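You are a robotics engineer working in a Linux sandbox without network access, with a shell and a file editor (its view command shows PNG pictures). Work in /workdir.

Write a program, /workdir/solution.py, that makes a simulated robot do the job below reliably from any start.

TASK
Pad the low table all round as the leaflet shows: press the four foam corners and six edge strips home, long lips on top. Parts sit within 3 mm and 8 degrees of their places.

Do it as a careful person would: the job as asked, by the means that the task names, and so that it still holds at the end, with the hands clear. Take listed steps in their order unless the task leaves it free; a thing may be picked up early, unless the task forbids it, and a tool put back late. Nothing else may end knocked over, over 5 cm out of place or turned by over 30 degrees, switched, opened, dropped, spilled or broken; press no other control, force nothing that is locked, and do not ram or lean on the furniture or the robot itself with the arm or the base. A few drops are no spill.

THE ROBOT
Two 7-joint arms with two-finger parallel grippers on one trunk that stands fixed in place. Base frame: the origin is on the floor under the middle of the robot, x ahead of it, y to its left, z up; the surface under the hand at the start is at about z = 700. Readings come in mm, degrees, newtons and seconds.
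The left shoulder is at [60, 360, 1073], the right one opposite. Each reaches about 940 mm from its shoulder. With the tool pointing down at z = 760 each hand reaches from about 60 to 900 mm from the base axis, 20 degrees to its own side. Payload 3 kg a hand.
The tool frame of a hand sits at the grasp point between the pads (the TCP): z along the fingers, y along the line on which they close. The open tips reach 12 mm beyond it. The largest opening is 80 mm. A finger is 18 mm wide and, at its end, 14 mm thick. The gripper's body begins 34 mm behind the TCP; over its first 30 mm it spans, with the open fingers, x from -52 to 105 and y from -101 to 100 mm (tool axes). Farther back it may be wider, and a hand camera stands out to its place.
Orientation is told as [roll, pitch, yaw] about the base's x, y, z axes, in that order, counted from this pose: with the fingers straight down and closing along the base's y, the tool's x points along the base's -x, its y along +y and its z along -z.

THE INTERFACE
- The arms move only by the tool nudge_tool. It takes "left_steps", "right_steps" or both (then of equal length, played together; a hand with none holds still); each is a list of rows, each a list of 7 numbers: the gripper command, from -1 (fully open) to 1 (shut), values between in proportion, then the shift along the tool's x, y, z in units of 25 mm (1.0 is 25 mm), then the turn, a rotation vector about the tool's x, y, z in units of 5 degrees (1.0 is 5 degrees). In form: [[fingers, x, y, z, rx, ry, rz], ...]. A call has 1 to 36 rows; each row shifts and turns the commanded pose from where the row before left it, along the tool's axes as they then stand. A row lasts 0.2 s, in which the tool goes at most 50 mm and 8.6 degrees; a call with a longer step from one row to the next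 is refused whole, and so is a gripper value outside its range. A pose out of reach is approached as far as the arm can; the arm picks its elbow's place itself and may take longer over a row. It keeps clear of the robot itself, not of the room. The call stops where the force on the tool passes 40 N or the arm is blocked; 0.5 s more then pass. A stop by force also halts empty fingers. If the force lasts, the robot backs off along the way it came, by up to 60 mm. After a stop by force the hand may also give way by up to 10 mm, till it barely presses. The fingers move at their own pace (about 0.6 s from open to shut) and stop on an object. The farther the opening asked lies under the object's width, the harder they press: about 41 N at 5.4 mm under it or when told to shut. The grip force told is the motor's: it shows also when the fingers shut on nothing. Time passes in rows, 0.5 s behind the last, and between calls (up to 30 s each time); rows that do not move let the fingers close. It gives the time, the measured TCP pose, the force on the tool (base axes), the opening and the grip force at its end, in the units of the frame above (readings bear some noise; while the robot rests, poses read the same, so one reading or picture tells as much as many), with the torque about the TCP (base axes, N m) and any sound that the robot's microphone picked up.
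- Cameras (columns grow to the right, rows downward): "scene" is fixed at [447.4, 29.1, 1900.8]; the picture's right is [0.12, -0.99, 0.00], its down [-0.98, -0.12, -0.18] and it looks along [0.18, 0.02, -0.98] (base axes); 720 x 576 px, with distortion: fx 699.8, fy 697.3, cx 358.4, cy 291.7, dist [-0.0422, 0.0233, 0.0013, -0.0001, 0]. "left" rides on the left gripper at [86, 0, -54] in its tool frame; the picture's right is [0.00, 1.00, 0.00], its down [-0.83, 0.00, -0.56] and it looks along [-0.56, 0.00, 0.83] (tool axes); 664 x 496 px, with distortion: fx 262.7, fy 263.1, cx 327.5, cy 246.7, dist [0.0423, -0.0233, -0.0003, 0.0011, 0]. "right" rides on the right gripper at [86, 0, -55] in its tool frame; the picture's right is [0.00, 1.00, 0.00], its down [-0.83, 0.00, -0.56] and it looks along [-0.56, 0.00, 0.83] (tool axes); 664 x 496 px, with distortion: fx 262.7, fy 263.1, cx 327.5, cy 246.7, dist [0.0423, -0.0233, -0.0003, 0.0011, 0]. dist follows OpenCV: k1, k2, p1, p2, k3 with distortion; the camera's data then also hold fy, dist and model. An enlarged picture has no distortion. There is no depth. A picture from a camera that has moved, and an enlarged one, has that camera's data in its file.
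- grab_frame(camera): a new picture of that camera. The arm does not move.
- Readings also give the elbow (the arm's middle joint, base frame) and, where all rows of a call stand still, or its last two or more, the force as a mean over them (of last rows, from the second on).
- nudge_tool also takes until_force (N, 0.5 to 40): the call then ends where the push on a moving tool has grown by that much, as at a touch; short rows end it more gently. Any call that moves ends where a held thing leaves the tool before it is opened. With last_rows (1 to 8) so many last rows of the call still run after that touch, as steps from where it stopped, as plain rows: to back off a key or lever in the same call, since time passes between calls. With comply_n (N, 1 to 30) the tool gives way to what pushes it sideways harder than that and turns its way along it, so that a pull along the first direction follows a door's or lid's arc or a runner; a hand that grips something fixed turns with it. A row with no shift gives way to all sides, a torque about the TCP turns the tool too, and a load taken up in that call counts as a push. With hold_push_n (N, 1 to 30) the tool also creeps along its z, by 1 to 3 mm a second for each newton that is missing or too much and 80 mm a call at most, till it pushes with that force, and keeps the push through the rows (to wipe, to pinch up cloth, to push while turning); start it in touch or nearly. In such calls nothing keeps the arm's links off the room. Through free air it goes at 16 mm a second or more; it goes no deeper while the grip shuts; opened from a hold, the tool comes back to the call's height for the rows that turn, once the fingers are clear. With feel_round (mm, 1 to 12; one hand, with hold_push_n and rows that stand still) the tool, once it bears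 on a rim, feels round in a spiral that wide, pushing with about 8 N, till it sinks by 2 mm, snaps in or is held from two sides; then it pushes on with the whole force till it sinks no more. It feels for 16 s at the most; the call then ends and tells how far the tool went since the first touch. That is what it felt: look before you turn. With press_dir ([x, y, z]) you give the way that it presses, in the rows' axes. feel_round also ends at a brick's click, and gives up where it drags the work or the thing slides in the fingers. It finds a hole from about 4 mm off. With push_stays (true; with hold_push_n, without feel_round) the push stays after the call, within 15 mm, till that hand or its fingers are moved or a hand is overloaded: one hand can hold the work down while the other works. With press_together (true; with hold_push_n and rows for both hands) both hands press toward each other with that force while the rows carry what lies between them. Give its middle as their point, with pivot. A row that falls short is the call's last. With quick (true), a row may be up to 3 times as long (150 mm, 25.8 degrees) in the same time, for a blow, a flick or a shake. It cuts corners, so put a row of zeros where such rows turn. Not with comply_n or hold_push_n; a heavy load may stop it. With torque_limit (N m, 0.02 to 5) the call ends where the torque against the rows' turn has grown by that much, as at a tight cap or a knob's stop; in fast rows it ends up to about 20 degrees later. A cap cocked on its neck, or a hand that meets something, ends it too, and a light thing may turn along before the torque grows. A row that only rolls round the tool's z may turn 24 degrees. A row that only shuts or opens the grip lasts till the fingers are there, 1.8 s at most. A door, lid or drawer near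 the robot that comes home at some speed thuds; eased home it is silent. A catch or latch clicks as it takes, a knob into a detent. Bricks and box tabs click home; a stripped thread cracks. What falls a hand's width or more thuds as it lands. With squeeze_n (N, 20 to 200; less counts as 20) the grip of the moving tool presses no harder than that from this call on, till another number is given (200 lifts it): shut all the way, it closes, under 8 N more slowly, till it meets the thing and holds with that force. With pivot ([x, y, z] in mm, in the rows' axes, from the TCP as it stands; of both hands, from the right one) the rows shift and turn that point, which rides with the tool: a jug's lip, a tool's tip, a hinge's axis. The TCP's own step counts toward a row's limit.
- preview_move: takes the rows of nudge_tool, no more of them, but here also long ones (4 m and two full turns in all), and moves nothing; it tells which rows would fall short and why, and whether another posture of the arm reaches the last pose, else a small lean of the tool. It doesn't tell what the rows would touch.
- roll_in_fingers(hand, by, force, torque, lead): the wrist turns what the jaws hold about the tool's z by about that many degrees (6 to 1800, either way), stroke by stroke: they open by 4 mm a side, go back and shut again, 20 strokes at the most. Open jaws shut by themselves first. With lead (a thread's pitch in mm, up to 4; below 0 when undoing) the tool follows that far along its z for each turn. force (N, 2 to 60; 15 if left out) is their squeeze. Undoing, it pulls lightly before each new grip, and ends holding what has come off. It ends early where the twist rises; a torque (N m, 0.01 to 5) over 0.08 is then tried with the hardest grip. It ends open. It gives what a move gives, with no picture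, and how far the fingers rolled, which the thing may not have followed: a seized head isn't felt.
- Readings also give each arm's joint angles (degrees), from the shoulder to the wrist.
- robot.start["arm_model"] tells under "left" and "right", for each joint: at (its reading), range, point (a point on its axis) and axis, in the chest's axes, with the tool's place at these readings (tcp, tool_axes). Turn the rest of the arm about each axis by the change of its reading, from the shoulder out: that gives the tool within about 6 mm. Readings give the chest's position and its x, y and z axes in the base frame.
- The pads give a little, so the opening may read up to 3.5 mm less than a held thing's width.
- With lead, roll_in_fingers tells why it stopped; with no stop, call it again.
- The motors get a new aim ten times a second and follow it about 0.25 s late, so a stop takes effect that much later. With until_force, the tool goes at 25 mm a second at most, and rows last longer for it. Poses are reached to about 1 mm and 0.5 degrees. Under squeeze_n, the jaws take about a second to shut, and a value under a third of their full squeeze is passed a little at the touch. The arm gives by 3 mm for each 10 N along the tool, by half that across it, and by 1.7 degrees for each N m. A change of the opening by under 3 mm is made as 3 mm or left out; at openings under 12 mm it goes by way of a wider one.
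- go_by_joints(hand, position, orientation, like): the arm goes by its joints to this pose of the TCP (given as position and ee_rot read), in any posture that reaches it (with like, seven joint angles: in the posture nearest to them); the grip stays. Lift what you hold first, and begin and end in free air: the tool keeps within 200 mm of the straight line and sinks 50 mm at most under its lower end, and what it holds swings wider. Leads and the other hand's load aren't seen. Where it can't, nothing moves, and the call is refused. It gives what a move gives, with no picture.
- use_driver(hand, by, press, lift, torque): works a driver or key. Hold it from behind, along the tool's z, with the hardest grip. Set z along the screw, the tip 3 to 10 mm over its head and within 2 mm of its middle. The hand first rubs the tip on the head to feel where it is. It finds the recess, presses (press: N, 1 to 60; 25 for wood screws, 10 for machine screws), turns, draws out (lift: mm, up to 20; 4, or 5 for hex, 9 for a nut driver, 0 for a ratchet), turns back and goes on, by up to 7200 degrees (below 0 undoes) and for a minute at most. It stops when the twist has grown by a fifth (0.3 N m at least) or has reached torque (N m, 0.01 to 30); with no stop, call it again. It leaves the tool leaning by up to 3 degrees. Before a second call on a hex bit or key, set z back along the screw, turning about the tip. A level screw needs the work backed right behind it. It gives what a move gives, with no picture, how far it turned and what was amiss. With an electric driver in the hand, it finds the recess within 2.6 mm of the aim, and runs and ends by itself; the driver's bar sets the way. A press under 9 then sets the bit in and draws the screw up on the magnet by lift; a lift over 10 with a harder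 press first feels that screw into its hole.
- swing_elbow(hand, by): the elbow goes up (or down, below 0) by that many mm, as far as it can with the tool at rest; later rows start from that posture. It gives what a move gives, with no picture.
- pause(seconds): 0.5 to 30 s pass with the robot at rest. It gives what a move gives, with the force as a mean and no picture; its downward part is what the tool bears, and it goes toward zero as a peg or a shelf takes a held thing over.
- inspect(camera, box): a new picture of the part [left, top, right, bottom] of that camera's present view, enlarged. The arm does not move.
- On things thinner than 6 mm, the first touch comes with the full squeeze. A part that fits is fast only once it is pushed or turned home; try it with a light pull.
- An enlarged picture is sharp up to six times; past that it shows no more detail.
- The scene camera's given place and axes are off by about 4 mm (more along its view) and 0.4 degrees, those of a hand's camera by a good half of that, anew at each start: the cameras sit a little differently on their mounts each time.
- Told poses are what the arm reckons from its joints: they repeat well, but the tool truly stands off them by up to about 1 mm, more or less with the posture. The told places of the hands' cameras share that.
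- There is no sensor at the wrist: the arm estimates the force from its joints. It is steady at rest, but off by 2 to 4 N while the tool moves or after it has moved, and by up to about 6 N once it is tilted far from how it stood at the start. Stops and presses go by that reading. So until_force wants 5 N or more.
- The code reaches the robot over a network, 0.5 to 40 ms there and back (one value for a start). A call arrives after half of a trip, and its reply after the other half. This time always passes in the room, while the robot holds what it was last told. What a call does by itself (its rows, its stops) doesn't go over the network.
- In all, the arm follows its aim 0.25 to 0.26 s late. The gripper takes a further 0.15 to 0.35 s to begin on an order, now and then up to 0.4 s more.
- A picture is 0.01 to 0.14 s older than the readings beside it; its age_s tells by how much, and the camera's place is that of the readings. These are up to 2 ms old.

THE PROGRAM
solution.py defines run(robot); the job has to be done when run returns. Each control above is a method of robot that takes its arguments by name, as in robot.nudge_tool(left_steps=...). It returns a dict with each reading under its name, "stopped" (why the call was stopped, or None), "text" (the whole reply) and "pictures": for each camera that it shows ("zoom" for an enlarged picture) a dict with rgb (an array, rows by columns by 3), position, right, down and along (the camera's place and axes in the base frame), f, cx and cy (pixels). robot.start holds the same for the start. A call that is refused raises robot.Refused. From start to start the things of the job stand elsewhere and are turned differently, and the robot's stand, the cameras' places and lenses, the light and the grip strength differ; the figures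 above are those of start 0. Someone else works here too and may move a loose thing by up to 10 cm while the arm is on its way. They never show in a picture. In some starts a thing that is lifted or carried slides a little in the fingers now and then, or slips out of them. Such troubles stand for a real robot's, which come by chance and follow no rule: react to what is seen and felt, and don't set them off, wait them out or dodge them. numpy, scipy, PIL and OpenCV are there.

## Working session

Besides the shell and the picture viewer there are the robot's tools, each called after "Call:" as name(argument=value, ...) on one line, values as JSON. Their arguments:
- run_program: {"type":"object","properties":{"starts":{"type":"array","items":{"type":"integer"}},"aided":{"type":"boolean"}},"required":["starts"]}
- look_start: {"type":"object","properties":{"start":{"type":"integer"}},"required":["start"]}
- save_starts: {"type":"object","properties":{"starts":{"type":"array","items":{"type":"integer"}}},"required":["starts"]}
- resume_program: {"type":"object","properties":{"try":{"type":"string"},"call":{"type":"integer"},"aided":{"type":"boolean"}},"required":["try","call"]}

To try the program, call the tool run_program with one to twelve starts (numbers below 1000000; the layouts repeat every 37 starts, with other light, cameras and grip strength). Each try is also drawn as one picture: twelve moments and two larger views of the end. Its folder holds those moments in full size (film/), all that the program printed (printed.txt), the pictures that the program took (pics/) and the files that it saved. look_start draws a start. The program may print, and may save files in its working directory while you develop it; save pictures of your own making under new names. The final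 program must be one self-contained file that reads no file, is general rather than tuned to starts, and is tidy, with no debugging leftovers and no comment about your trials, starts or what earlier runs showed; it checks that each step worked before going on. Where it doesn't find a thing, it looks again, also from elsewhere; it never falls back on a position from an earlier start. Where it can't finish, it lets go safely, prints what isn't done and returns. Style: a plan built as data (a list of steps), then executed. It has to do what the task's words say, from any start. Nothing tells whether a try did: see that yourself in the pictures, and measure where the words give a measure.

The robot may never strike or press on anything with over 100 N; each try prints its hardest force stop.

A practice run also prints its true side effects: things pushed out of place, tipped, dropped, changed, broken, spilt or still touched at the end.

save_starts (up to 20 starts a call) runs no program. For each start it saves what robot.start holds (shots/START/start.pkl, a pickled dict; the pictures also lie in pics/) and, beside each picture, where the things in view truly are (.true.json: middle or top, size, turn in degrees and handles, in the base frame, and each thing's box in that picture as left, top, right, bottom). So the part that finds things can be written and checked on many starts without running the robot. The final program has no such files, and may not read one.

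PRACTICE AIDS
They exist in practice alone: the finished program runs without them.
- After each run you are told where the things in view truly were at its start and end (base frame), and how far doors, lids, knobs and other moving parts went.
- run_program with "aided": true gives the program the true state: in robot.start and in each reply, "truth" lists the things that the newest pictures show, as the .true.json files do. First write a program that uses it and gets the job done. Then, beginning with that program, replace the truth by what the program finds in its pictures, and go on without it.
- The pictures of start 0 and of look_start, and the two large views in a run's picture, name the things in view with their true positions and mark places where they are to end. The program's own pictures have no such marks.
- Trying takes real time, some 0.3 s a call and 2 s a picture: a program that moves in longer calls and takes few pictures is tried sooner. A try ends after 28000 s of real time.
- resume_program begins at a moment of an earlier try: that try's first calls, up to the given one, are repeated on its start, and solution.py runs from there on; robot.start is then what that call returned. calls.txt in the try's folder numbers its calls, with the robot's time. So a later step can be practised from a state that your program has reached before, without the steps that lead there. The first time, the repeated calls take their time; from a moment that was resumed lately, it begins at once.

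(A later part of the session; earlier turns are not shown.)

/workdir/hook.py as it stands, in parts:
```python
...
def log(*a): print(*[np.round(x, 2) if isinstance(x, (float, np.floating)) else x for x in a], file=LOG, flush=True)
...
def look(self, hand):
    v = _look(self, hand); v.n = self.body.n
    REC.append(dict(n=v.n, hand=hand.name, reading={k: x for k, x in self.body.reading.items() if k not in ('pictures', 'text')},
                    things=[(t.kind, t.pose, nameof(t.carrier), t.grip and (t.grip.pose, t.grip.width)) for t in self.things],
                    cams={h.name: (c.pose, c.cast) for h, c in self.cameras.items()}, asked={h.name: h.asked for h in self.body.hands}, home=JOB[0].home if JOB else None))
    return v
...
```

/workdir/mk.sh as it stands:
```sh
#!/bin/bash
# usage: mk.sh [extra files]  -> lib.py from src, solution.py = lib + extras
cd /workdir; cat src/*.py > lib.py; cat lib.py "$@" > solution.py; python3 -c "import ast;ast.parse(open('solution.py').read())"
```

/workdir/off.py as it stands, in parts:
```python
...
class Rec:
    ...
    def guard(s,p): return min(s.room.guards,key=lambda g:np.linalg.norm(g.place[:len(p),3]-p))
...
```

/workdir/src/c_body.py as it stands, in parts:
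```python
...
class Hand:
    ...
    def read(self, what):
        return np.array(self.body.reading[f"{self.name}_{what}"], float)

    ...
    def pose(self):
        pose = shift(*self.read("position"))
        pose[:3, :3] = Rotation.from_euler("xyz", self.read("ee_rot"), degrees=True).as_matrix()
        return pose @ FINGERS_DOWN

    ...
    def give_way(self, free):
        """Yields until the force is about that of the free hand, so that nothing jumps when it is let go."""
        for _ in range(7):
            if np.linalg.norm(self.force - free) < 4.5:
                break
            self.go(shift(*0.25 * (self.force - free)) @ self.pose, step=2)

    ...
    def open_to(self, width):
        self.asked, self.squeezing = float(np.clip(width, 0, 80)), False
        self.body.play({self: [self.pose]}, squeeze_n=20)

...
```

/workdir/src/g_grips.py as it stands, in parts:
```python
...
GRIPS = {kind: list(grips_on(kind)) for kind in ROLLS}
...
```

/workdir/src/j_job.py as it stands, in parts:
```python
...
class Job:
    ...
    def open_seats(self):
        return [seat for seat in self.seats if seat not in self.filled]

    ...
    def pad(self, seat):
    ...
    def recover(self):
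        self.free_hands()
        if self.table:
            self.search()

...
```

```bash
cd /workdir; cat > x9.py <<'E'


def test(job):
    b = job.body; h = job.hands[1]
    def show(what):
        log(what, b.reading['time'], h.pose[:3, 3], h.force, h.read('ft_torque'), h.opening, h.read('gripper_force'), job.hands[0].force, b.reading['stopped'],
            [(t['centre'], t['yaw'], t['tilt']) for t in b.reading.get('truth', []) if t['centre'][0] < 450 and 'corner' in t['name']])
    show('start')
    h.give_way(np.array([0.4, 1.7, 0.6])); job.room.look(h); show('eased')
    h.open_to(80); show('open'); job.room.look(h); show('look')
E
python3 res.py 035_start16 154 x9.py
```

```text
(no output)
```

Call:
resume_program(try="035_start16", call=154, aided=true)

```text
start 16: the program ran to its end; ended at 232 s after 7 calls; force stops 0; side effects: low table is still touched; picture: runs/037_start16/film.png
truly, at the start (base frame, mm): low table middle [560.0, 87.0, 780.0], turned -16.0 degrees; foam corner piece middle [568.0, 355.0, 732.0], turned 41.0 degrees; foam corner piece middle [567.0, -206.0, 732.0], turned 44.0 degrees; foam corner piece middle [567.0, -304.0, 732.0], turned 47.0 degrees; foam corner piece middle [566.0, 449.0, 732.0], turned 50.0 degrees; foam edge strip middle [661.0, 415.0, 732.0], turned -88.0 degrees; foam edge strip middle [661.0, -255.0, 732.0], turned -93.0 degrees; foam edge strip middle [733.0, 415.0, 732.0], turned -91.0 degrees; foam edge strip middle [733.0, -255.0, 732.0], turned -88.0 degrees; foam edge strip middle [805.0, 415.0, 732.0], turned -93.0 degrees; foam edge strip middle [805.0, -255.0, 732.0], turned -91.0 degrees
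truly, at the end (base frame, mm): low table middle [560.0, 61.0, 780.0], turned 6.0 degrees; foam corner piece middle [568.0, 355.0, 732.0], turned 41.0 degrees; foam corner piece middle [748.0, -29.0, 857.0], turned 51.0 degrees; foam corner piece middle [390.0, -69.0, 837.0], turned -39.0 degrees; foam corner piece middle [566.0, 449.0, 732.0], turned 50.0 degrees; foam edge strip middle [661.0, 415.0, 732.0], turned -88.0 degrees; foam edge strip middle [661.0, -255.0, 732.0], turned -93.0 degrees; foam edge strip middle [733.0, 415.0, 732.0], turned -91.0 degrees; foam edge strip middle [733.0, -255.0, 732.0], turned -88.0 degrees; foam edge strip middle [805.0, 415.0, 732.0], turned -93.0 degrees; foam edge strip middle [805.0, -255.0, 732.0], turned -91.0 degrees; dark work board middle [785.0, 80.0, 707.0], turned -90.0 degrees; guard leaflet middle [979.0, 80.0, 848.0], turned -90.0 degrees; sponge middle [522.0, -435.0, 716.0]
```

```bash
cd /workdir; cut -c1-300 runs/037_start16/log.txt
```

```text
start 224.8 [386.5 -58.5 851.2] [-9.2 -3.7 10.1] [-0.1  0.1 -0. ] 66.0 18.3 [12.8 10.4  0.8] None [([395.0, -63.0, 837.0], -39.0, 93)]
eased 230.5 [381.7 -63.7 851.7] [-0.6 -0.2 -1. ] [0. 0. 0.] 66.0 18.1 [0.2 0.6 0.7] None [([390.0, -69.0, 837.0], -39.0, 92)]
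open 231.7 [381.9 -63.  853. ] [1.4 0.2 0.5] [ 0.   0.1 -0. ] 80.0 0.1 [0.  0.7 0.5] None [([390.0, -69.0, 837.0], -39.0, 92)]
look 231.7 [381.9 -63.  853. ] [1.4 0.2 0.5] [ 0.   0.1 -0. ] 80.0 0.1 [0.  0.7 0.5] None [([390.0, -69.0, 837.0], -39.0, 92)]
```

```bash
cd /workdir; cat > x8.py <<'E'


def test(job):
    seat = job.seats[2]; job.hooked[seat] = guard = job.filled.pop(seat); job.vain_presses = 1; job.worker = job.hands[0]
    guard.grip = GRIPS['strip'][2]
    for seat in job.open_seats[:2]:
        for attempt in range(4):
            try:
                if attempt: job.recover()
                job.pad(seat)
                break
            except Trouble as t:
                log('T', t)
        else:
            return
E
python3 res.py 035_start36 286 x8.py
```

```text
(no output)
```

Call:
resume_program(try="035_start36", call=286, aided=true)

```text
start 36: the program ran to its end; ended at 618 s after 166 calls; force stops 0; side effects: none; picture: runs/038_start36/film.png
truly, at the start (base frame, mm): low table middle [710.0, 80.0, 788.0], turned -90.0 degrees; foam corner piece middle [618.0, 355.0, 732.0], turned 41.0 degrees; foam corner piece middle [617.0, -206.0, 732.0], turned 44.0 degrees; foam corner piece middle [617.0, -304.0, 732.0], turned 47.0 degrees; foam corner piece middle [616.0, 449.0, 732.0], turned 50.0 degrees; foam edge strip middle [711.0, 415.0, 732.0], turned -88.0 degrees; foam edge strip middle [711.0, -255.0, 732.0], turned -93.0 degrees; foam edge strip middle [783.0, 415.0, 732.0], turned -91.0 degrees; foam edge strip middle [783.0, -255.0, 732.0], turned -88.0 degrees; foam edge strip middle [855.0, 415.0, 732.0], turned -93.0 degrees; foam edge strip middle [855.0, -255.0, 732.0], turned -91.0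 degrees; sponge middle [572.0, -435.0, 716.0]
truly, at the end (base frame, mm): low table middle [543.0, 80.0, 781.0], turned -90.0 degrees; foam corner piece middle [647.0, 259.0, 857.0], turned 135.0 degrees; foam corner piece middle [617.0, -206.0, 732.0], turned 44.0 degrees; foam corner piece middle [645.0, -101.0, 858.0], turned 45.0 degrees; foam corner piece middle [616.0, 449.0, 732.0], turned 50.0 degrees; foam edge strip middle [711.0, 415.0, 732.0], turned -88.0 degrees; foam edge strip middle [711.0, -255.0, 732.0], turned -93.0 degrees; foam edge strip middle [783.0, 415.0, 732.0], turned -91.0 degrees; foam edge strip middle [783.0, -255.0, 732.0], turned -88.0 degrees; foam edge strip middle [656.0, 150.0, 859.0], turned 90.0 degrees; foam edge strip middle [655.0, 9.0, 859.0], turned 90.0 degrees; dark work board middle [835.0, 80.0, 707.0], turned -90.0 degrees; guard leaflet middle [1029.0, 80.0, 848.0], turned -90.0 degrees
truly, parts that move: spray bottle trigger turns from 0 (shut) to 20 (open) degrees: -0 at the start, -0 to -0 on the way, -0 at the end
```

```bash
cd /workdir; sed 's/  */ /g' runs/038_start36/log.txt | cut -c1-230 | head -50
```

```text
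#286 t=396 pad one strip of the first long side
#286 t=396 take_off one strip of the first long side left
 #290 fit table None ok 0.80 333 moved [ 3.9 3.1 -0.5 0.1 0.4 -0. ] err [ 1. -0.5 0.1] dyaw -0.2 tilt 5.1/5 
 #290 take_places block 13 err [ 1. -0.5 0.1] dyaw -0.2 tilt 5.1/5
 #292 fit strip table ok 0.89 109 moved [-0.1 3.9 0.1 -0.6 1.4 -0.2] err [-0.3 0.1 -0.2] dyaw -0.0 tilt 5.9/85 
#304 t=423 draw_back one strip of the first long side
 #307 fit strip left ok 1.00 97 moved [-1. -0.9 0.4 -0.2 -0.1 0.1] err [-0.5 -1.1 0.6] dyaw -0.1 tilt 5.5/85 open 34.6 18.1N gap 1.6
 #307 fit table None ok 0.81 223 moved [-1.8 3.5 -0.2 -1. -0.8 0.2] err [ 1.1 0.8 -0.2] dyaw 0.1 tilt 6.1/6 
 #307 off_seat [-44.7 1.9 -3.9] err [ 1.1 0.8 -0.2] dyaw 0.1 tilt 6.1/6
#307 t=426 set_down 
#307 t=426 park right
 #310 fit strip left ok 0.98 111 moved [-0.1 -0. 0.1 0. -0.3 0. ] err [-0.5 -0.9 0.2] dyaw -0.4 tilt 5.6/84 open 34.6 18.2N gap 1.4
 #312 stopped in row 9 (left hand): the force on the tool changed by as much as was asked; the commanded pose now li [] [-0.1, 0.5, 0.3] [-2.0, -1.3, -1.0]
 #314 choose left [533.5 80.7 870.4] grip 10 
 #319 examine True err [-0.2 -1.4 2.5] dyaw -0.1 tilt 2.5/84 0.95 0.87 0.82 0.81 0.77 0.81 0.8 0.78
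 #322 fit strip None ok 0.98 235 moved [-0.5 0.9 -1.4 0.4 2. 0.1] err [-0.7 -0.4 1.1] dyaw -0.0 tilt 4.3/84 
#332 t=474 park left
 #337 fit strip left ok 0.91 96 moved [-0.4 1.3 -2.6 1.9 0.5 0.4] err [-0.2 0.6 -2.3] dyaw 0.4 tilt 6.7/81 open 23.4 14.7N gap 4.8
 #337 fit table None ok 0.74 298 moved [-0.1 -1.3 -0.6 0.1 0.1 0.2] err [ 0.8 -0.3 -0.8] dyaw 0.3 tilt 6.0/6 
 #337 take_places block 31 err [ 0.8 -0.3 -0.8] dyaw 0.3 tilt 6.0/6
 #345 fit strip left ok 0.94 111 moved [-0. -0.6 -0.2 -0.7 -2.9 -0.1] err [-0.1 0.3 -2.3] dyaw 0.1 tilt 3.1/82 open 23.4 15.1N gap 4.2
 #345 fit table None ok 0.92 111 moved [ 0.3 0.3 0.3 -0.1 -0.1 -0.2] err [ 1.2 -0.1 -0.5] dyaw 0.1 tilt 6.1/6 
 #351 fit strip left ok 0.96 91 moved [-0.3 0.1 0.4 0.7 1.3 0.4] err [-0.8 0. -1.8] dyaw 0.4 tilt 7.4/79 open 23.4 15.3N gap 4.2
 #351 fit table None ok 0.90 181 moved [-0.3 -0.5 -0.1 0.1 -0.1 0.2] err [ 1.1 -0.5 -0.6] dyaw 0.3 tilt 6.0/6 
 #353 fit strip left ok 0.98 130 moved [-0.1 -1.2 2.2 -1.4 1.5 -0.6] err [-0.4 -1. 0.1] dyaw -0.1 tilt 7.4/82 open 35.3 21.6N gap 2.7
 #353 fit table None ok 0.87 208 moved [ 0. 0.1 -0.1 0.1 -0.1 -0. ] err [ 1.2 -0.3 -0.7] dyaw 0.3 tilt 5.9/6 
 #359 fit strip left ok 0.97 119 moved [-0.1 0.3 -0.1 -0.2 -0.4 -0.2] err [-1. -1.1 -0. ] dyaw -0.6 tilt 5.4/84 open 35.7 22.5N gap 2.7
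 #359 fit table None ok 0.86 242 moved [ 0.1 0.2 -0.1 0.1 -0.1 -0.1] err [ 1.4 0. -0.8] dyaw 0.2 tilt 5.8/6 
 #365 rest_on_top dz -1.87 [3.1 2.3 4.7]
 #372 ['heard: snap'] [4.1, 3.6, 6.6] [0.0, -0.3, 0.3]
 #374 push_home True past -0.93 F -0.61 [0.3 2. 3.2] hold [ 0.4 -0.3 0.3] curve -9:3 -7:3 -6:3 -4:4 -3:4 -2:5 -1:5 -1:2 -1:1
 #374 push_on aside 0.0
 #380 fit table None ok 0.79 451 moved [ 0.2 -1.6 1. 0.6 0.9 0.4] err [ 0.6 -0.8 0.3] dyaw -0.4 tilt 5.2/5 
#380 t=529 pad the other strip of the first long side
#380 t=529 park right
 #381 choose right [ 853.5 -258.1 732.3] grip 3 
 #384 examine True err [-1.2 -0.7 0.7] dyaw -0.2 tilt 0.5/90 1.0 0.86 0.84 0.89 0.8 0.84 0.85 0.82
 #386 fit strip None ok 0.89 191 moved [ 1.2 0.3 0.8 0.3 -0.9 -0.1] err [-0. -0.4 1.5] dyaw -0.3 tilt 0.6/90 
 #404 fit strip right ok 0.94 98 moved [ 0.5 -0. -2. -1.3 2. -0.4] err [ 0.8 -0.8 0.1] dyaw 0.1 tilt 7.4/87 open 22.4 14.8N gap 4.4
 #404 fit table None ok 0.87 383 moved [-1.5 1.2 -0.3 -0.3 0. 0.2] err [-1. 0.1 0. ] dyaw -0.2 tilt 5.5/5 
 #404 take_places block 4 err [-1. 0.1 0. ] dyaw -0.2 tilt 5.5/5
 #412 fit strip right ok 0.97 96 moved [-0.1 1.2 -0.1 0.4 -3. -0.2] err [ 0.8 -0.6 0.3] dyaw -0.2 tilt 2.5/89 open 22.4 14.7N gap 3.7
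 #412 fit table None ok 0.90 96 moved [ 0.7 -1.3 0. 0. -0. -0.5] err [-0.2 -1.2 0. ] dyaw -0.7 tilt 5.4/5 
 #418 fit strip right ok 0.89 86 moved [-0.3 -0.9 -0.1 -0.8 3. -0. ] err [ 0.4 -1.2 -0.6] dyaw -0.6 tilt 8.3/86 open 22.4 15.5N gap 4.5
 #418 fit table None ok 0.89 162 moved [ 0.1 -0.1 0.1 0. 0.1 0. ] err [-0.2 -1.3 0.1] dyaw -0.7 tilt 5.4/5 
 #423 fit strip right ok 0.98 105 moved [-0.2 1. 1.2 1.2 -7.5 0.3] err [0.3 0.1 1.1] dyaw -0.2 tilt 2.7/92 open 33.6 21.9N gap 1.2
 #423 fit table None ok 0.90 201 moved [ 0. 0. 0. 0.1 0.1 -0. ] err [-0.2 -1.2 0.1] dyaw -0.7 tilt 5.3/5 
 #426 fit strip right ok 0.98 103 moved [ 0.1 0.1 0. 0.1 -1.7 0. ] err [-0.3 0.1 1.7] dyaw -0.7 tilt 3.5/84 open 33.6 22.3N gap 0.6
 #426 fit table None ok 0.90 244 moved [ 0. 0. 0.1 0. -0.1 -0. ] err [-0.1 -1.1 0.3] dyaw -0.8 tilt 5.3/5 
 #432 rest_on_top dz -0.46 [-3.4 -0.5 5.5]
```

```bash
cd /workdir; ./mk.sh hook.py; cp -r src src_039
```

```text
(no output)
```

Call:
run_program(starts=[19,20,21,24,25,26,27,31,29,4,12,36], aided=true)

```text
start 19: the program ran to its end; ended at 900 s after 749 calls; force stops 0; side effects: none; picture: runs/039_start19/film.png
truly, at the start (base frame, mm): low table middle [556.0, 26.0, 780.0], turned 160.0 degrees; foam corner piece middle [568.0, 305.0, 732.0], turned 41.0 degrees; foam corner piece middle [567.0, -256.0, 732.0], turned 44.0 degrees; foam corner piece middle [567.0, -354.0, 732.0], turned 47.0 degrees; foam corner piece middle [566.0, 399.0, 732.0], turned 50.0 degrees; foam edge strip middle [661.0, 365.0, 732.0], turned -88.0 degrees; foam edge strip middle [661.0, -305.0, 732.0], turned -93.0 degrees; foam edge strip middle [733.0, 365.0, 732.0], turned -91.0 degrees; foam edge strip middle [733.0, -305.0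, 732.0], turned -88.0 degrees; foam edge strip middle [805.0, 365.0, 732.0], turned -93.0 degrees; foam edge strip middle [805.0, -305.0, 732.0], turned -91.0 degrees
truly, at the end (base frame, mm): low table middle [561.0, 26.0, 780.0], turned -179.0 degrees; foam corner piece middle [375.0, 131.0, 837.0], turned -134.0 degrees; foam corner piece middle [740.0, -79.0, 857.0], turned 46.0 degrees; foam corner piece middle [380.0, -88.0, 837.0], turned -44.0 degrees; foam corner piece middle [734.0, 140.0, 857.0], turned 136.0 degrees; foam edge strip middle [747.0, 31.0, 858.0], turned 91.0 degrees; foam edge strip middle [631.0, -92.0, 851.0], turned 1.0 degrees; foam edge strip middle [625.0, 147.0, 851.0], turned -179.0 degrees; foam edge strip middle [490.0, -95.0, 843.0], turned 1.0 degrees; foam edge strip middle [484.0, 144.0, 843.0], turned -179.0 degrees; foam edge strip middle [368.0, 21.0, 837.0], turned -89.0 degrees; sponge middle [522.0, -485.0, 716.0]; spare corner guard middle [559.0, -589.0, 719.0], turned -134.0 degrees; guard tray middle [605.0, -645.0, 717.0], turned -90.0 degrees; spray bottle middle [790.0, -695.0, 835.0], turned 80.0 degrees; spare corner guard middle [652.0, -703.0, 719.0], turned 44.0 degrees

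start 20: the program ran to its end; ended at 954 s after 733 calls; force stops 0; side effects: none; picture: runs/039_start20/film.png
truly, at the start (base frame, mm): low table middle [688.0, 24.0, 788.0], turned 98.0 degrees; foam corner piece middle [668.0, 305.0, 732.0], turned 41.0 degrees; foam corner piece middle [667.0, -256.0, 732.0], turned 44.0 degrees; foam corner piece middle [667.0, -354.0, 732.0], turned 47.0 degrees; foam corner piece middle [666.0, 399.0, 732.0], turned 50.0 degrees; foam edge strip middle [761.0, 365.0, 732.0], turned -88.0 degrees; foam edge strip middle [761.0, -305.0, 732.0], turned -93.0 degrees; foam edge strip middle [833.0, 365.0, 732.0], turned -91.0 degrees; foam edge strip middle [833.0, -305.0, 732.0], turned -88.0 degrees; foam edge strip middle [905.0, 365.0, 732.0], turned -93.0 degrees; foam edge strip middle [905.0, -305.0, 732.0], turned -91.0 degrees; sponge middle [622.0, -485.0, 716.0]
truly, at the end (base frame, mm): low table middle [692.0, 24.0, 788.0], turned 97.0 degrees; foam corner piece middle [779.0, 217.0, 855.0], turned 142.0 degrees; foam corner piece middle [824.0, -141.0, 855.0], turned 52.0 degrees; foam corner piece middle [606.0, -168.0, 855.0], turned -38.0 degrees; foam corner piece middle [561.0, 189.0, 855.0], turned -128.0 degrees; foam edge strip middle [669.0, 213.0, 855.0], turned -173.0 degrees; foam edge strip middle [716.0, -164.0, 855.0], turned 7.0 degrees; foam edge strip middle [819.0, -31.0, 855.0], turned 97.0 degrees; foam edge strip middle [583.0, -61.0, 855.0], turned -83.0 degrees; foam edge strip middle [802.0, 109.0, 855.0], turned 97.0 degrees; foam edge strip middle [565.0, 79.0, 855.0], turned -83.0 degrees; sponge middle [622.0, -485.0, 716.0]; spare corner guard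 middle [659.0, -589.0, 719.0], turned -134.0 degrees; guard tray middle [705.0, -645.0, 717.0], turned -90.0 degrees
truly, parts that move: spray bottle trigger turns from 0 (shut) to 20 (open) degrees: -0 at the start, -0 to -0 on the way, -0 at the end

start 21: the program ran to its end; ended at 899 s after 730 calls; force stops 0; side effects: none; picture: runs/039_start21/film.png
truly, at the start (base frame, mm): low table middle [606.0, 1.0, 780.0], turned 179.0 degrees; foam corner piece middle [618.0, 255.0, 732.0], turned 41.0 degrees; foam corner piece middle [617.0, -306.0, 732.0], turned 44.0 degrees; foam corner piece middle [617.0, -404.0, 732.0], turned 47.0 degrees; foam corner piece middle [616.0, 349.0, 732.0], turned 50.0 degrees; foam edge strip middle [711.0, 315.0, 732.0], turned -88.0 degrees; foam edge strip middle [711.0, -355.0, 732.0], turned -93.0 degrees; foam edge strip middle [783.0, 315.0, 732.0], turned -91.0 degrees; foam edge strip middle [783.0, -355.0, 732.0], turned -88.0 degrees; foam edge strip middle [855.0, 315.0, 732.0], turned -93.0 degrees; foam edge strip middle [855.0, -355.0, 732.0], turned -91.0 degrees; sponge middle [572.0, -535.0, 716.0]
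truly, at the end (base frame, mm): low table middle [574.0, -2.0, 780.0], turned 155.0 degrees; foam corner piece middle [454.0, 175.0, 837.0], turned -160.0 degrees; foam corner piece middle [688.0, -175.0, 857.0], turned 20.0 degrees; foam corner piece middle [362.0, -24.0, 837.0], turned -70.0 degrees; foam corner piece middle [780.0, 24.0, 857.0], turned 110.0 degrees; foam edge strip middle [399.0, 79.0, 837.0], turned -115.0 degrees; foam edge strip middle [585.0, -138.0, 851.0], turned -25.0 degrees; foam edge strip middle [685.0, 79.0, 851.0], turned 155.0 degrees; foam edge strip middle [457.0, -79.0, 843.0], turned -25.0 degrees; foam edge strip middle [557.0, 138.0, 843.0], turned 155.0 degrees; foam edge strip middle [743.0, -80.0, 858.0], turned 65.0 degrees; sponge middle [572.0, -535.0, 716.0]; spare corner guard middle [609.0, -639.0, 719.0], turned -134.0 degrees; spray bottle trigger middle [834.0, -781.0, 925.0], turned to -0.0 degrees (shut 0.0, open 20.0); guard tray middle [655.0, -695.0, 717.0], turned -90.0 degrees
truly, parts that move: spray bottle trigger turns from 0 (shut) to 20 (open) degrees: -0 at the start, -0 to -0 on the way, -0 at the end
press on one corner of the first long side: the corner is not where it was

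start 24: the program ran to its end; ended at 1782 s after 1172 calls; force stops 0; side effects: none; picture: runs/039_start24/film.png
truly, at the start (base frame, mm): low table middle [652.0, 20.0, 788.0], turned -168.0 degrees; foam corner piece middle [618.0, 255.0, 732.0], turned 41.0 degrees; foam corner piece middle [617.0, -306.0, 732.0], turned 44.0 degrees; foam corner piece middle [617.0, -404.0, 732.0], turned 47.0 degrees; foam corner piece middle [616.0, 349.0, 732.0], turned 50.0 degrees; foam edge strip middle [711.0, 315.0, 732.0], turned -88.0 degrees; foam edge strip middle [711.0, -355.0, 732.0], turned -93.0 degrees; foam edge strip middle [783.0, 315.0, 732.0], turned -91.0 degrees; foam edge strip middle [783.0, -355.0, 732.0], turned -88.0 degrees; foam edge strip middle [855.0, 315.0, 732.0], turned -93.0 degrees; foam edge strip middle [855.0, -355.0, 732.0], turned -91.0 degrees; sponge middle [572.0, -535.0, 716.0]
truly, at the end (base frame, mm): low table middle [583.0, -191.0, 780.0], turned 157.0 degrees; foam corner piece middle [457.0, -18.0, 837.0], turned -158.0 degrees; foam corner piece middle [370.0, -219.0, 837.0], turned -68.0 degrees; foam corner piece middle [701.0, -362.0, 857.0], turned 22.0 degrees; foam corner piece middle [788.0, -161.0, 857.0], turned 112.0 degrees; foam edge strip middle [753.0, -265.0, 858.0], turned 67.0 degrees; foam edge strip middle [596.0, -327.0, 851.0], turned -23.0 degrees; foam edge strip middle [405.0, -115.0, 837.0], turned -113.0 degrees; foam edge strip middle [467.0, -272.0, 843.0], turned -23.0 degrees; foam edge strip middle [691.0, -108.0, 851.0], turned 157.0 degrees; foam edge strip middle [789.0, -20.0, 732.0], turned 75.0 degrees; sponge middle [572.0, -535.0, 716.0]; spare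 corner guard middle [609.0, -639.0, 719.0], turned -134.0 degrees; spray bottle trigger middle [834.0, -781.0, 925.0], turned to -0.0 degrees (shut 0.0, open 20.0); guard tray middle [655.0, -695.0, 717.0], turned -90.0 degrees
truly, parts that move: spray bottle trigger turns from 0 (shut) to 20 (open) degrees: -0 at the start, -0 to -0 on the way, -0 at the end
the strip of one short side: stopped in row 3 (right hand): the held thing left the tool; the commanded pose is now the measured one
press on the strip of one short side: the strip has come off the edge
press on the strip of the other short side: the strip is not where it was
press on one strip of the second long side: the strip has come off the edge
press on one strip of the second long side: the strip is not in the fingers
press on the other strip of the second long side: the strip is not in the fingers
press on the other strip of the second long side: the strip is not in the fingers
press on the other strip of the second long side: the strip is not in the fingers
press on the other strip of the second long side: the strip is not in the fingers
press on the other strip of the second long side: the strip is not in the fingers
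Not done: press on the other strip of the second long side; put the table back; take the hands away

start 25: the program ran to its end; ended at 955 s after 743 calls; force stops 1, the hardest at 46 N; side effects: none; picture: runs/039_start25/film.png
truly, at the start (base frame, mm): low table middle [661.0, 76.0, 788.0], turned 150.0 degrees; foam corner piece middle [618.0, 355.0, 732.0], turned 41.0 degrees; foam corner piece middle [617.0, -206.0, 732.0], turned 44.0 degrees; foam corner piece middle [617.0, -304.0, 732.0], turned 47.0 degrees; foam corner piece middle [616.0, 449.0, 732.0], turned 50.0 degrees; foam edge strip middle [711.0, 415.0, 732.0], turned -88.0 degrees; foam edge strip middle [711.0, -255.0, 732.0], turned -93.0 degrees; foam edge strip middle [783.0, 415.0, 732.0], turned -91.0 degrees; foam edge strip middle [783.0, -255.0, 732.0], turned -88.0 degrees; foam edge strip middle [855.0, 415.0, 732.0], turned -93.0 degrees; foam edge strip middle [855.0, -255.0, 732.0], turned -91.0 degrees
truly, at the end (base frame, mm): low table middle [650.0, 32.0, 788.0], turned 127.0 degrees; foam corner piece middle [454.0, 110.0, 855.0], turned -98.0 degrees; foam corner piece middle [670.0, -178.0, 855.0], turned -8.0 degrees; foam corner piece middle [846.0, -46.0, 855.0], turned 82.0 degrees; foam corner piece middle [630.0, 242.0, 855.0], turned 172.0 degrees; foam edge strip middle [536.0, 184.0, 855.0], turned -143.0 degrees; foam edge strip middle [512.0, 17.0, 855.0], turned -53.0 degrees; foam edge strip middle [788.0, 47.0, 855.0], turned 127.0 degrees; foam edge strip middle [764.0, -120.0, 855.0], turned 37.0 degrees; foam edge strip middle [703.0, 160.0, 855.0], turned 127.0 degrees; foam edge strip middle [597.0, -96.0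, 855.0], turned -53.0 degrees; spare corner guard middle [609.0, -539.0, 719.0], turned -134.0 degrees; sponge middle [572.0, -435.0, 716.0]; guard tray middle [655.0, -595.0, 717.0], turned -90.0 degrees; spare corner guard middle [702.0, -653.0, 719.0], turned 44.0 degrees; spray bottle middle [840.0, -645.0, 835.0], turned 80.0 degrees
truly, parts that move: spray bottle trigger turns from 0 (shut) to 20 (open) degrees: -0 at the start, -0 to -0 on the way, -0 at the end
put the table back: the table is not where it was set down
put the table back: stopped in row 6 (left hand): the force on the tool passed its limit at 46 N (the readings are from after the stop); the commanded pose is now the measured one

start 26: the program ran to its end; ended at 1300 s after 946 calls; force stops 0; side effects: none; picture: runs/039_start26/film.png
truly, at the start (base frame, mm): low table middle [532.0, 159.0, 780.0], turned -179.0 degrees; foam corner piece middle [568.0, 355.0, 732.0], turned 41.0 degrees; foam corner piece middle [567.0, -206.0, 732.0], turned 44.0 degrees; foam corner piece middle [567.0, -304.0, 732.0], turned 47.0 degrees; foam corner piece middle [566.0, 449.0, 732.0], turned 50.0 degrees; foam edge strip middle [661.0, 415.0, 732.0], turned -88.0 degrees; foam edge strip middle [661.0, -255.0, 732.0], turned -93.0 degrees; foam edge strip middle [733.0, 415.0, 732.0], turned -91.0 degrees; foam edge strip middle [733.0, -255.0, 732.0], turned -88.0 degrees; foam edge strip middle [805.0, 415.0, 732.0], turned -93.0 degrees; foam edge strip middle [805.0, -255.0, 732.0], turned -91.0 degrees; sponge middle [522.0, -435.0, 716.0]
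truly, at the end (base frame, mm): low table middle [534.0, 155.0, 780.0], turned -179.0 degrees; foam corner piece middle [353.0, 41.0, 837.0], turned -44.0 degrees; foam corner piece middle [707.0, 269.0, 857.0], turned 136.0 degrees; foam corner piece middle [348.0, 260.0, 837.0], turned -134.0 degrees; foam corner piece middle [713.0, 50.0, 857.0], turned 46.0 degrees; foam edge strip middle [720.0, 160.0, 858.0], turned 91.0 degrees; foam edge strip middle [341.0, 150.0, 837.0], turned -89.0 degrees; foam edge strip middle [457.0, 273.0, 843.0], turned -179.0 degrees; foam edge strip middle [604.0, 38.0, 851.0], turned 1.0 degrees; foam edge strip middle [598.0, 276.0, 851.0], turned -179.0 degrees; foam edge strip middle [463.0, 34.0, 843.0], turned 1.0 degrees; spray bottle trigger middle [783.0, -681.0, 925.0], turned to -0.0 degrees (shut 0.0, open 20.0); spare corner guard middle [559.0, -539.0, 719.0], turned -134.0 degrees; sponge middle [522.0, -435.0, 716.0]; guard tray middle [605.0, -595.0, 717.0], turned -90.0 degrees; spray bottle middle [790.0, -645.0, 835.0], turned 80.0 degrees
truly, parts that move: spray bottle trigger turns from 0 (shut) to 20 (open) degrees: -0 at the start, -0 to -0 on the way, -0 at the end
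press on one corner of the second long side: no corner can be brought there
the other corner of the second long side: the table has moved
press on one strip of the second long side: the strip is not where it was
press on the other strip of the second long side: the strip is not in the fingers

start 27: the program ran to its end; ended at 682 s after 470 calls; force stops 0; side effects: none; picture: runs/039_start27/film.png
truly, at the start (base frame, mm): low table middle [626.0, 193.0, 780.0], turned -5.0 degrees; foam corner piece middle [618.0, 405.0, 732.0], turned 41.0 degrees; foam corner piece middle [617.0, -156.0, 732.0], turned 44.0 degrees; foam corner piece middle [617.0, -254.0, 732.0], turned 47.0 degrees; foam corner piece middle [616.0, 499.0, 732.0], turned 50.0 degrees; foam edge strip middle [711.0, 465.0, 732.0], turned -88.0 degrees; foam edge strip middle [711.0, -205.0, 732.0], turned -93.0 degrees; foam edge strip middle [783.0, 465.0, 732.0], turned -91.0 degrees; foam edge strip middle [783.0, -205.0, 732.0], turned -88.0 degrees; foam edge strip middle [855.0, 465.0, 732.0], turned -93.0 degrees; foam edge strip middle [855.0, -205.0, 732.0], turned -91.0 degrees; sponge middle [572.0, -385.0, 716.0]
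truly, at the end (base frame, mm): low table middle [560.0, 99.0, 780.0], turned 18.0 degrees; foam corner piece middle [694.0, 258.0, 857.0], turned 153.0 degrees; foam corner piece middle [420.0, -63.0, 837.0], turned -27.0 degrees; foam corner piece middle [762.0, 49.0, 857.0], turned 63.0 degrees; foam corner piece middle [498.0, 328.0, 717.0], turned -46.0 degrees; foam edge strip middle [711.0, 465.0, 732.0], turned -88.0 degrees; foam edge strip middle [661.0, 6.0, 851.0], turned 18.0 degrees; foam edge strip middle [783.0, 465.0, 732.0], turned -91.0 degrees; foam edge strip middle [527.0, -38.0, 843.0], turned 18.0 degrees; foam edge strip middle [855.0, 465.0, 732.0], turned -93.0 degrees; foam edge strip middle [855.0, -205.0, 732.0], turned -91.0 degrees; spray bottle trigger middle [834.0, -631.0, 925.0], turned to -0.0 degrees (shut 0.0, open 20.0); spare corner guard middle [609.0, -489.0, 719.0], turned -134.0 degrees; sponge middle [572.0, -385.0, 716.0]; guard tray middle [655.0, -545.0, 717.0], turned -90.0 degrees; spare corner guard middle [702.0, -603.0, 719.0], turned 44.0 degrees
truly, parts that move: spray bottle trigger turns from 0 (shut) to 20 (open) degrees: -0 at the start, -0 to -0 on the way, -0 at the end
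press on one strip of the first long side: the strip is not where it was
press on the other corner of the second long side: stopped in row 11 (left hand): the held thing left the tool; the commanded pose is now the measured one
press on the other corner of the second long side: stopped in row 3 (left hand): the held thing left the tool; the commanded pose is now the measured one
press on the other corner of the second long side: the fingers do not get round the corner
press on the other corner of the second long side: the fingers do not get round the corner
press on the other corner of the second long side: the fingers do not get round the corner
Not done: press on the other corner of the second long side; press on the strip of one short side; press on the strip of the other short side; press on one strip of the second long side; press on the other strip of the second long side; put the table back; take the hands away

start 31: the program ran to its end; ended at 1131 s after 868 calls; force stops 2, the hardest at 80 N; side effects: none; picture: runs/039_start31/film.png
truly, at the start (base frame, mm): low table middle [655.0, 149.0, 788.0], turned -168.0 degrees; foam corner piece middle [618.0, 405.0, 732.0], turned 41.0 degrees; foam corner piece middle [617.0, -156.0, 732.0], turned 44.0 degrees; foam corner piece middle [617.0, -254.0, 732.0], turned 47.0 degrees; foam corner piece middle [616.0, 499.0, 732.0], turned 50.0 degrees; foam edge strip middle [711.0, 465.0, 732.0], turned -88.0 degrees; foam edge strip middle [711.0, -205.0, 732.0], turned -93.0 degrees; foam edge strip middle [783.0, 465.0, 732.0], turned -91.0 degrees; foam edge strip middle [783.0, -205.0, 732.0], turned -88.0 degrees; foam edge strip middle [855.0, 465.0, 732.0], turned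 -93.0 degrees; foam edge strip middle [855.0, -205.0, 732.0], turned -91.0 degrees
truly, at the end (base frame, mm): low table middle [655.0, 148.0, 788.0], turned -169.0 degrees; foam corner piece middle [854.0, 76.0, 855.0], turned 56.0 degrees; foam corner piece middle [457.0, 219.0, 855.0], turned -124.0 degrees; foam corner piece middle [500.0, 4.0, 855.0], turned -34.0 degrees; foam corner piece middle [810.0, 291.0, 855.0], turned 146.0 degrees; foam edge strip middle [562.0, 251.0, 855.0], turned -169.0 degrees; foam edge strip middle [610.0, 17.0, 855.0], turned 11.0 degrees; foam edge strip middle [700.0, 279.0, 855.0], turned -169.0 degrees; foam edge strip middle [469.0, 110.0, 855.0], turned -79.0 degrees; foam edge strip middle [841.0, 186.0, 855.0], turned 101.0 degrees; foam edge strip middle [748.0, 45.0, 855.0], turned 11.0 degrees; spray bottle trigger middle [834.0, -631.0, 925.0], turned to -0.0 degrees (shut 0.0, open 20.0); spare corner guard middle [609.0, -489.0, 719.0], turned -134.0 degrees; sponge middle [572.0, -385.0, 716.0]; guard tray middle [655.0, -545.0, 717.0], turned -90.0 degrees; spare corner guard middle [702.0, -603.0, 719.0], turned 44.0 degrees
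truly, parts that move: spray bottle trigger turns from 0 (shut) to 20 (open) degrees: -0 at the start, -0 to -0 on the way, -0 at the end
press on the strip of one short side: the strip is not in the fingers
press on one strip of the second long side: the fingers do not get round the strip

start 29: the program ran to its end; ended at 1004 s after 772 calls; force stops 0; side effects: none; picture: runs/039_start29/film.png
truly, at the start (base frame, mm): low table middle [608.0, 128.0, 788.0], turned -92.0 degrees; foam corner piece middle [568.0, 405.0, 732.0], turned 41.0 degrees; foam corner piece middle [567.0, -156.0, 732.0], turned 44.0 degrees; foam corner piece middle [567.0, -254.0, 732.0], turned 47.0 degrees; foam corner piece middle [566.0, 499.0, 732.0], turned 50.0 degrees; foam edge strip middle [661.0, 465.0, 732.0], turned -88.0 degrees; foam edge strip middle [661.0, -205.0, 732.0], turned -93.0 degrees; foam edge strip middle [733.0, 465.0, 732.0], turned -91.0 degrees; foam edge strip middle [733.0, -205.0, 732.0], turned -88.0 degrees; foam edge strip middle [805.0, 465.0, 732.0], turned -93.0 degrees; foam edge strip middle [805.0, -205.0, 732.0], turned -91.0 degrees
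truly, at the end (base frame, mm): low table middle [609.0, 127.0, 788.0], turned -93.0 degrees; foam corner piece middle [726.0, 302.0, 855.0], turned 132.0 degrees; foam corner piece middle [491.0, -49.0, 855.0], turned -48.0 degrees; foam corner piece middle [710.0, -58.0, 855.0], turned 42.0 degrees; foam corner piece middle [507.0, 312.0, 855.0], turned -138.0 degrees; foam edge strip middle [617.0, 316.0, 855.0], turned 177.0 degrees; foam edge strip middle [600.0, -63.0, 855.0], turned -3.0 degrees; foam edge strip middle [731.0, 192.0, 855.0], turned 87.0 degrees; foam edge strip middle [492.0, 202.0, 855.0], turned -93.0 degrees; foam edge strip middle [725.0, 51.0, 855.0], turned 87.0 degrees; foam edge strip middle [486.0, 62.0, 855.0], turned -93.0 degrees; spray bottle trigger middle [784.0, -631.0, 925.0], turned to -0.0 degrees (shut 0.0, open 20.0); spare corner guard middle [559.0, -489.0, 719.0], turned -134.0 degrees; guard tray middle [605.0, -545.0, 717.0], turned -90.0 degrees; spray bottle middle [790.0, -595.0, 835.0], turned 80.0 degrees; sponge middle [522.0, -385.0, 716.0]
truly, parts that move: spray bottle trigger turns from 0 (shut) to 20 (open) degrees: -0 at the start, -0 to -0 on the way, -0 at the end

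start 4: the program ran to its end; ended at 888 s after 698 calls; force stops 0; side effects: none; picture: runs/039_start4/film.png
truly, at the start (base frame, mm): low table middle [546.0, 28.0, 780.0], turned 170.0 degrees; foam corner piece middle [568.0, 305.0, 732.0], turned 41.0 degrees; foam corner piece middle [567.0, -256.0, 732.0], turned 44.0 degrees; foam corner piece middle [567.0, -354.0, 732.0], turned 47.0 degrees; foam corner piece middle [566.0, 399.0, 732.0], turned 50.0 degrees; foam edge strip middle [661.0, 365.0, 732.0], turned -88.0 degrees; foam edge strip middle [661.0, -305.0, 732.0], turned -93.0 degrees; foam edge strip middle [733.0, 365.0, 732.0], turned -91.0 degrees; foam edge strip middle [733.0, -305.0, 732.0], turned -88.0 degrees; foam edge strip middle [805.0, 365.0, 732.0], turned -93.0 degrees; foam edge strip middle [805.0, -305.0, 732.0], turned -91.0 degrees; sponge middle [522.0, -485.0, 716.0]
truly, at the end (base frame, mm): low table middle [555.0, 25.0, 780.0], turned -168.0 degrees; foam corner piece middle [353.0, 95.0, 837.0], turned -123.0 degrees; foam corner piece middle [750.0, -46.0, 857.0], turned 57.0 degrees; foam corner piece middle [398.0, -119.0, 837.0], turned -33.0 degrees; foam corner piece middle [706.0, 169.0, 857.0], turned 147.0 degrees; foam edge strip middle [737.0, 63.0, 858.0], turned 102.0 degrees; foam edge strip middle [645.0, -78.0, 851.0], turned 12.0 degrees; foam edge strip middle [596.0, 156.0, 851.0], turned -168.0 degrees; foam edge strip middle [507.0, -107.0, 843.0], turned 12.0 degrees; foam edge strip middle [459.0, 127.0, 843.0], turned -168.0 degrees; foam edge strip middle [366.0, -14.0, 837.0], turned -78.0 degrees; sponge middle [522.0, -485.0, 716.0]; spare corner guard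 middle [559.0, -589.0, 719.0], turned -134.0 degrees; guard tray middle [605.0, -645.0, 717.0], turned -90.0 degrees; spray bottle middle [790.0, -695.0, 835.0], turned 80.0 degrees; spare corner guard middle [652.0, -703.0, 719.0], turned 44.0 degrees

start 12: the program ran to its end; ended at 236 s after 105 calls; force stops 0; side effects: none; picture: runs/039_start12/film.png
truly, at the start (base frame, mm): low table middle [605.0, 126.0, 787.0], turned -9.0 degrees; foam corner piece middle [568.0, 405.0, 732.0], turned 41.0 degrees; foam corner piece middle [567.0, -156.0, 732.0], turned 44.0 degrees; foam corner piece middle [567.0, -254.0, 732.0], turned 47.0 degrees; foam corner piece middle [566.0, 499.0, 732.0], turned 50.0 degrees; foam edge strip middle [661.0, 465.0, 732.0], turned -88.0 degrees; foam edge strip middle [661.0, -205.0, 732.0], turned -93.0 degrees; foam edge strip middle [733.0, 465.0, 732.0], turned -91.0 degrees; foam edge strip middle [733.0, -205.0, 732.0], turned -88.0 degrees; foam edge strip middle [805.0, 465.0, 732.0], turned -93.0 degrees; foam edge strip middle [805.0, -205.0, 732.0], turned -91.0 degrees
truly, at the end (base frame, mm): low table middle [537.0, 118.0, 780.0], turned 14.0 degrees; foam corner piece middle [568.0, 405.0, 732.0], turned 41.0 degrees; foam corner piece middle [828.0, 77.0, 732.0], turned 44.0 degrees; foam corner piece middle [567.0, -254.0, 732.0], turned 47.0 degrees; foam corner piece middle [566.0, 499.0, 732.0], turned 50.0 degrees; foam edge strip middle [661.0, 465.0, 732.0], turned -88.0 degrees; foam edge strip middle [661.0, -205.0, 732.0], turned -93.0 degrees; foam edge strip middle [733.0, 465.0, 732.0], turned -91.0 degrees; foam edge strip middle [733.0, -205.0, 732.0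], turned -88.0 degrees; foam edge strip middle [805.0, 465.0, 732.0], turned -93.0 degrees; foam edge strip middle [805.0, -205.0, 732.0], turned -91.0 degrees; spray bottle trigger middle [784.0, -631.0, 925.0], turned to -0.0 degrees (shut 0.0, open 20.0); spare corner guard middle [559.0, -489.0, 719.0], turned -134.0 degrees; guard tray middle [605.0, -545.0, 717.0], turned -90.0 degrees; spray bottle middle [790.0, -595.0, 835.0], turned 80.0 degrees; sponge middle [522.0, -385.0, 716.0]
truly, parts that move: spray bottle trigger turns from 0 (shut) to 20 (open) degrees: -0 at the start, -0 to -0 on the way, -0 at the end
one corner of the first long side: stopped in row 4 (right hand): the held thing left the tool; the commanded pose is now the measured one
press on one corner of the first long side: the table is not where it was
press on one corner of the first long side: the table is not where it was
press on one corner of the first long side: the table is not where it was
press on one corner of the first long side: the table is not where it was
press on one corner of the first long side: the table is not where it was
Not done: press on one corner of the first long side; press on the other corner of the first long side; press on one strip of the first long side; press on the other strip of the first long side; press on one corner of the second long side; press on the other corner of the second long side; press on the strip of one short side; press on the strip of the other short side; press on one strip of the second long side; press on the other strip of the second long side; put the table back; take the hands away

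start 36: the program ran to its end; ended at 949 s after 732 calls; force stops 0; side effects: none; picture: runs/039_start36/film.png
truly, at the start (base frame, mm): low table middle [710.0, 80.0, 788.0], turned -90.0 degrees; foam corner piece middle [618.0, 355.0, 732.0], turned 41.0 degrees; foam corner piece middle [617.0, -206.0, 732.0], turned 44.0 degrees; foam corner piece middle [617.0, -304.0, 732.0], turned 47.0 degrees; foam corner piece middle [616.0, 449.0, 732.0], turned 50.0 degrees; foam edge strip middle [711.0, 415.0, 732.0], turned -88.0 degrees; foam edge strip middle [711.0, -255.0, 732.0], turned -93.0 degrees; foam edge strip middle [783.0, 415.0, 732.0], turned -91.0 degrees; foam edge strip middle [783.0, -255.0, 732.0], turned -88.0 degrees; foam edge strip middle [855.0, 415.0, 732.0], turned -93.0 degrees; foam edge strip middle [855.0, -255.0, 732.0], turned -91.0 degrees; sponge middle [572.0, -435.0, 716.0]
truly, at the end (base frame, mm): low table middle [714.0, 75.0, 788.0], turned -89.0 degrees; foam corner piece middle [822.0, 256.0, 855.0], turned 136.0 degrees; foam corner piece middle [606.0, -106.0, 855.0], turned -44.0 degrees; foam corner piece middle [825.0, -104.0, 855.0], turned 46.0 degrees; foam corner piece middle [603.0, 254.0, 855.0], turned -134.0 degrees; foam edge strip middle [712.0, 265.0, 855.0], turned -179.0 degrees; foam edge strip middle [594.0, 144.0, 855.0], turned -89.0 degrees; foam edge strip middle [595.0, 3.0, 855.0], turned -89.0 degrees; foam edge strip middle [834.0, 6.0, 855.0], turned 91.0 degrees; foam edge strip middle [833.0, 147.0, 855.0], turned 91.0 degrees; foam edge strip middle [716.0, -115.0, 855.0], turned 1.0 degrees; spare corner guard middle [609.0, -539.0, 719.0], turned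 -134.0 degrees; sponge middle [572.0, -435.0, 716.0]; guard tray middle [655.0, -595.0, 717.0], turned -90.0 degrees; spare corner guard middle [702.0, -653.0, 719.0], turned 44.0 degrees; spray bottle middle [840.0, -645.0, 835.0], turned 80.0 degrees
truly, parts that move: spray bottle trigger turns from 0 (shut) to 20 (open) degrees: -0 at the start, -0 to -0 on the way, -0 at the end
one strip of the first long side: the table has moved
press on the other strip of the first long side: the strip is not where it was
```

```bash
cd /workdir; grep -n "limit\|TROUBLE" runs/039_start31/log.txt | cut -c1-200; n=$(grep -n "passed its limit" runs/039_start31/log.txt | head -1 | cut -d: -f1); sed -n "$((n-14)),$((n+14))p" runs/039_start31/log.txt | sed 's/  */ /g' | cut -c1-250
```

```text
142:    #433 stopped in row 1 (left hand): the force on the tool passed its limit at 80 N (the readings are from after the  [] [-2.8, 0.7, 5.3] [0.5, 0.7, -0.6]
143:  TROUBLE in pad the strip is not in the fingers
187:    #598 stopped in row 2 (right hand): the force on the tool passed its limit at 41 N (the readings are from after the [] [-0.2, -0.5, 0.8] [-0.3, 7.3, -6.8]
213:  TROUBLE in pad the fingers do not get round the strip
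 #390 fit corner right ok 0.92 108 moved [ 0.6 -0.4 0.1 -0.1 -1. 0.4] err [-0.1 -1.4 -0.1] dyaw 0.3 tilt 3.4/93 open 66.2 22.9N gap 0.6
 #390 fit table None ok 0.97 260 moved [-0.5 0.1 -0.5 -0.2 -0.2 0.1] err [-1.1 -1.1 -0. ] dyaw -0.4 tilt 2.9/3 
 #396 fit corner right ok 0.92 108 moved [-0.1 -0.1 -0.2 0. -0.1 0. ] err [-0.1 -1.2 0.8] dyaw -0.1 tilt 2.9/92 open 66.2 23.1N gap 0.7
 #396 fit table None ok 0.95 305 moved [-0.1 0.1 -0.1 -0.1 0. 0.1] err [-1.2 -1.2 -0.2] dyaw -0.3 tilt 2.9/3 
 #400 rest_on_top dz -0.74 [-1.1 0.1 5.1]
 #409 ['heard: snap'] [0.1, -0.1, 0.4] [-7.6, 0.8, 5.1]
 #411 push_home True past 1.71 F -3.61 [-3. 4. 0.2] hold [0. 0. 0.3] curve -9:6 -8:6 -7:5 -5:5 -4:5 -2:5 -1:5 -1:6 1:6 2:2 2:2
 #411 push_on aside 0.0
 #417 fit table None ok 0.74 329 moved [ 2.1 -1. -0.1 0.3 0.5 -0.1] err [-1.3 -0.6 -0.2] dyaw -0.4 tilt 2.4/3 
#417 t=510 pad the strip of one short side
#417 t=510 park right
 #418 choose left [711.3 465.1 732.5] grip 18 
 #424 examine True err [0.4 0.4 0.3] dyaw -0.0 tilt 0.7/90 1.0 0.84 0.82 0.85 0.79 0.8 0.81 0.79
 #427 fit strip None ok 0.89 221 moved [ 0.5 -1. 0.2 -0.1 0.1 -0.1] err [ 1. -0.5 0.4] dyaw -0.1 tilt 0.7/90 
 #433 stopped in row 1 (left hand): the force on the tool passed its limit at 80 N (the readings are from after the [] [-2.8, 0.7, 5.3] [0.5, 0.7, -0.6]
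 TROUBLE in pad the strip is not in the fingers
#444 t=560 recover
#448 t=564 search
 #452 fit table None ok 0.97 504 moved [ 0.2 0.8 1.7 -0. -1. 0.1] err [0.1 0.2 1.6] dyaw -0.3 tilt 3.4/3 
 #452 fit strip None ok 0.98 64 moved [-0.2 0.1 -0.1 -0. -0. -0.2] err [-0.4 0.7 1.1] dyaw 0.1 tilt 0.8/90 
 #452 fit strip None ok 1.00 30 moved [-0.4 -0.3 -0.6 -0.1 -0. 0.2] err [-0.3 -0.7 1.2] dyaw 0.2 tilt 1.8/90 
 #452 fit strip None ok 0.98 43 moved [-0.1 -0.4 -1. -0.1 -0. -0. ] err [-0.1 -0.8 1.2] dyaw -0.1 tilt 2.4/90 
#452 t=572 pad the strip of one short side
 #452 choose left [854.9 464.2 733.2] grip 2 
 #457 examine True err [ 0.8 -0.3 1.4] dyaw 0.0 tilt 0.5/90 1.0 0.85 0.78 0.82 0.8 0.8 0.87 0.82
 #460 fit strip None ok 0.94 195 moved [ 0.5 -1.6 -0.7 0.4 -0.4 0.1] err [ 1.3 -1.9 0.7] dyaw 0.1 tilt 0.8/90 
 #477 fit strip left ok 0.91 98 moved [-0.6 2. -1.9 0.8 1.7 0.5] err [ 0.7 0.7 -0.7] dyaw 0.6 tilt 5.2/87 open 23.3 13.5N gap 4.4
 #477 fit table None ok 0.88 394 moved [-0.4 0.7 -1.1 -0.6 0.3 -0.2] err [-0.8 0.1 0.4] dyaw -0.6 tilt 3.1/3 
 #477 take_places block 2 err [-0.8 0.1 0.4] dyaw -0.6 tilt 3.1/3
```

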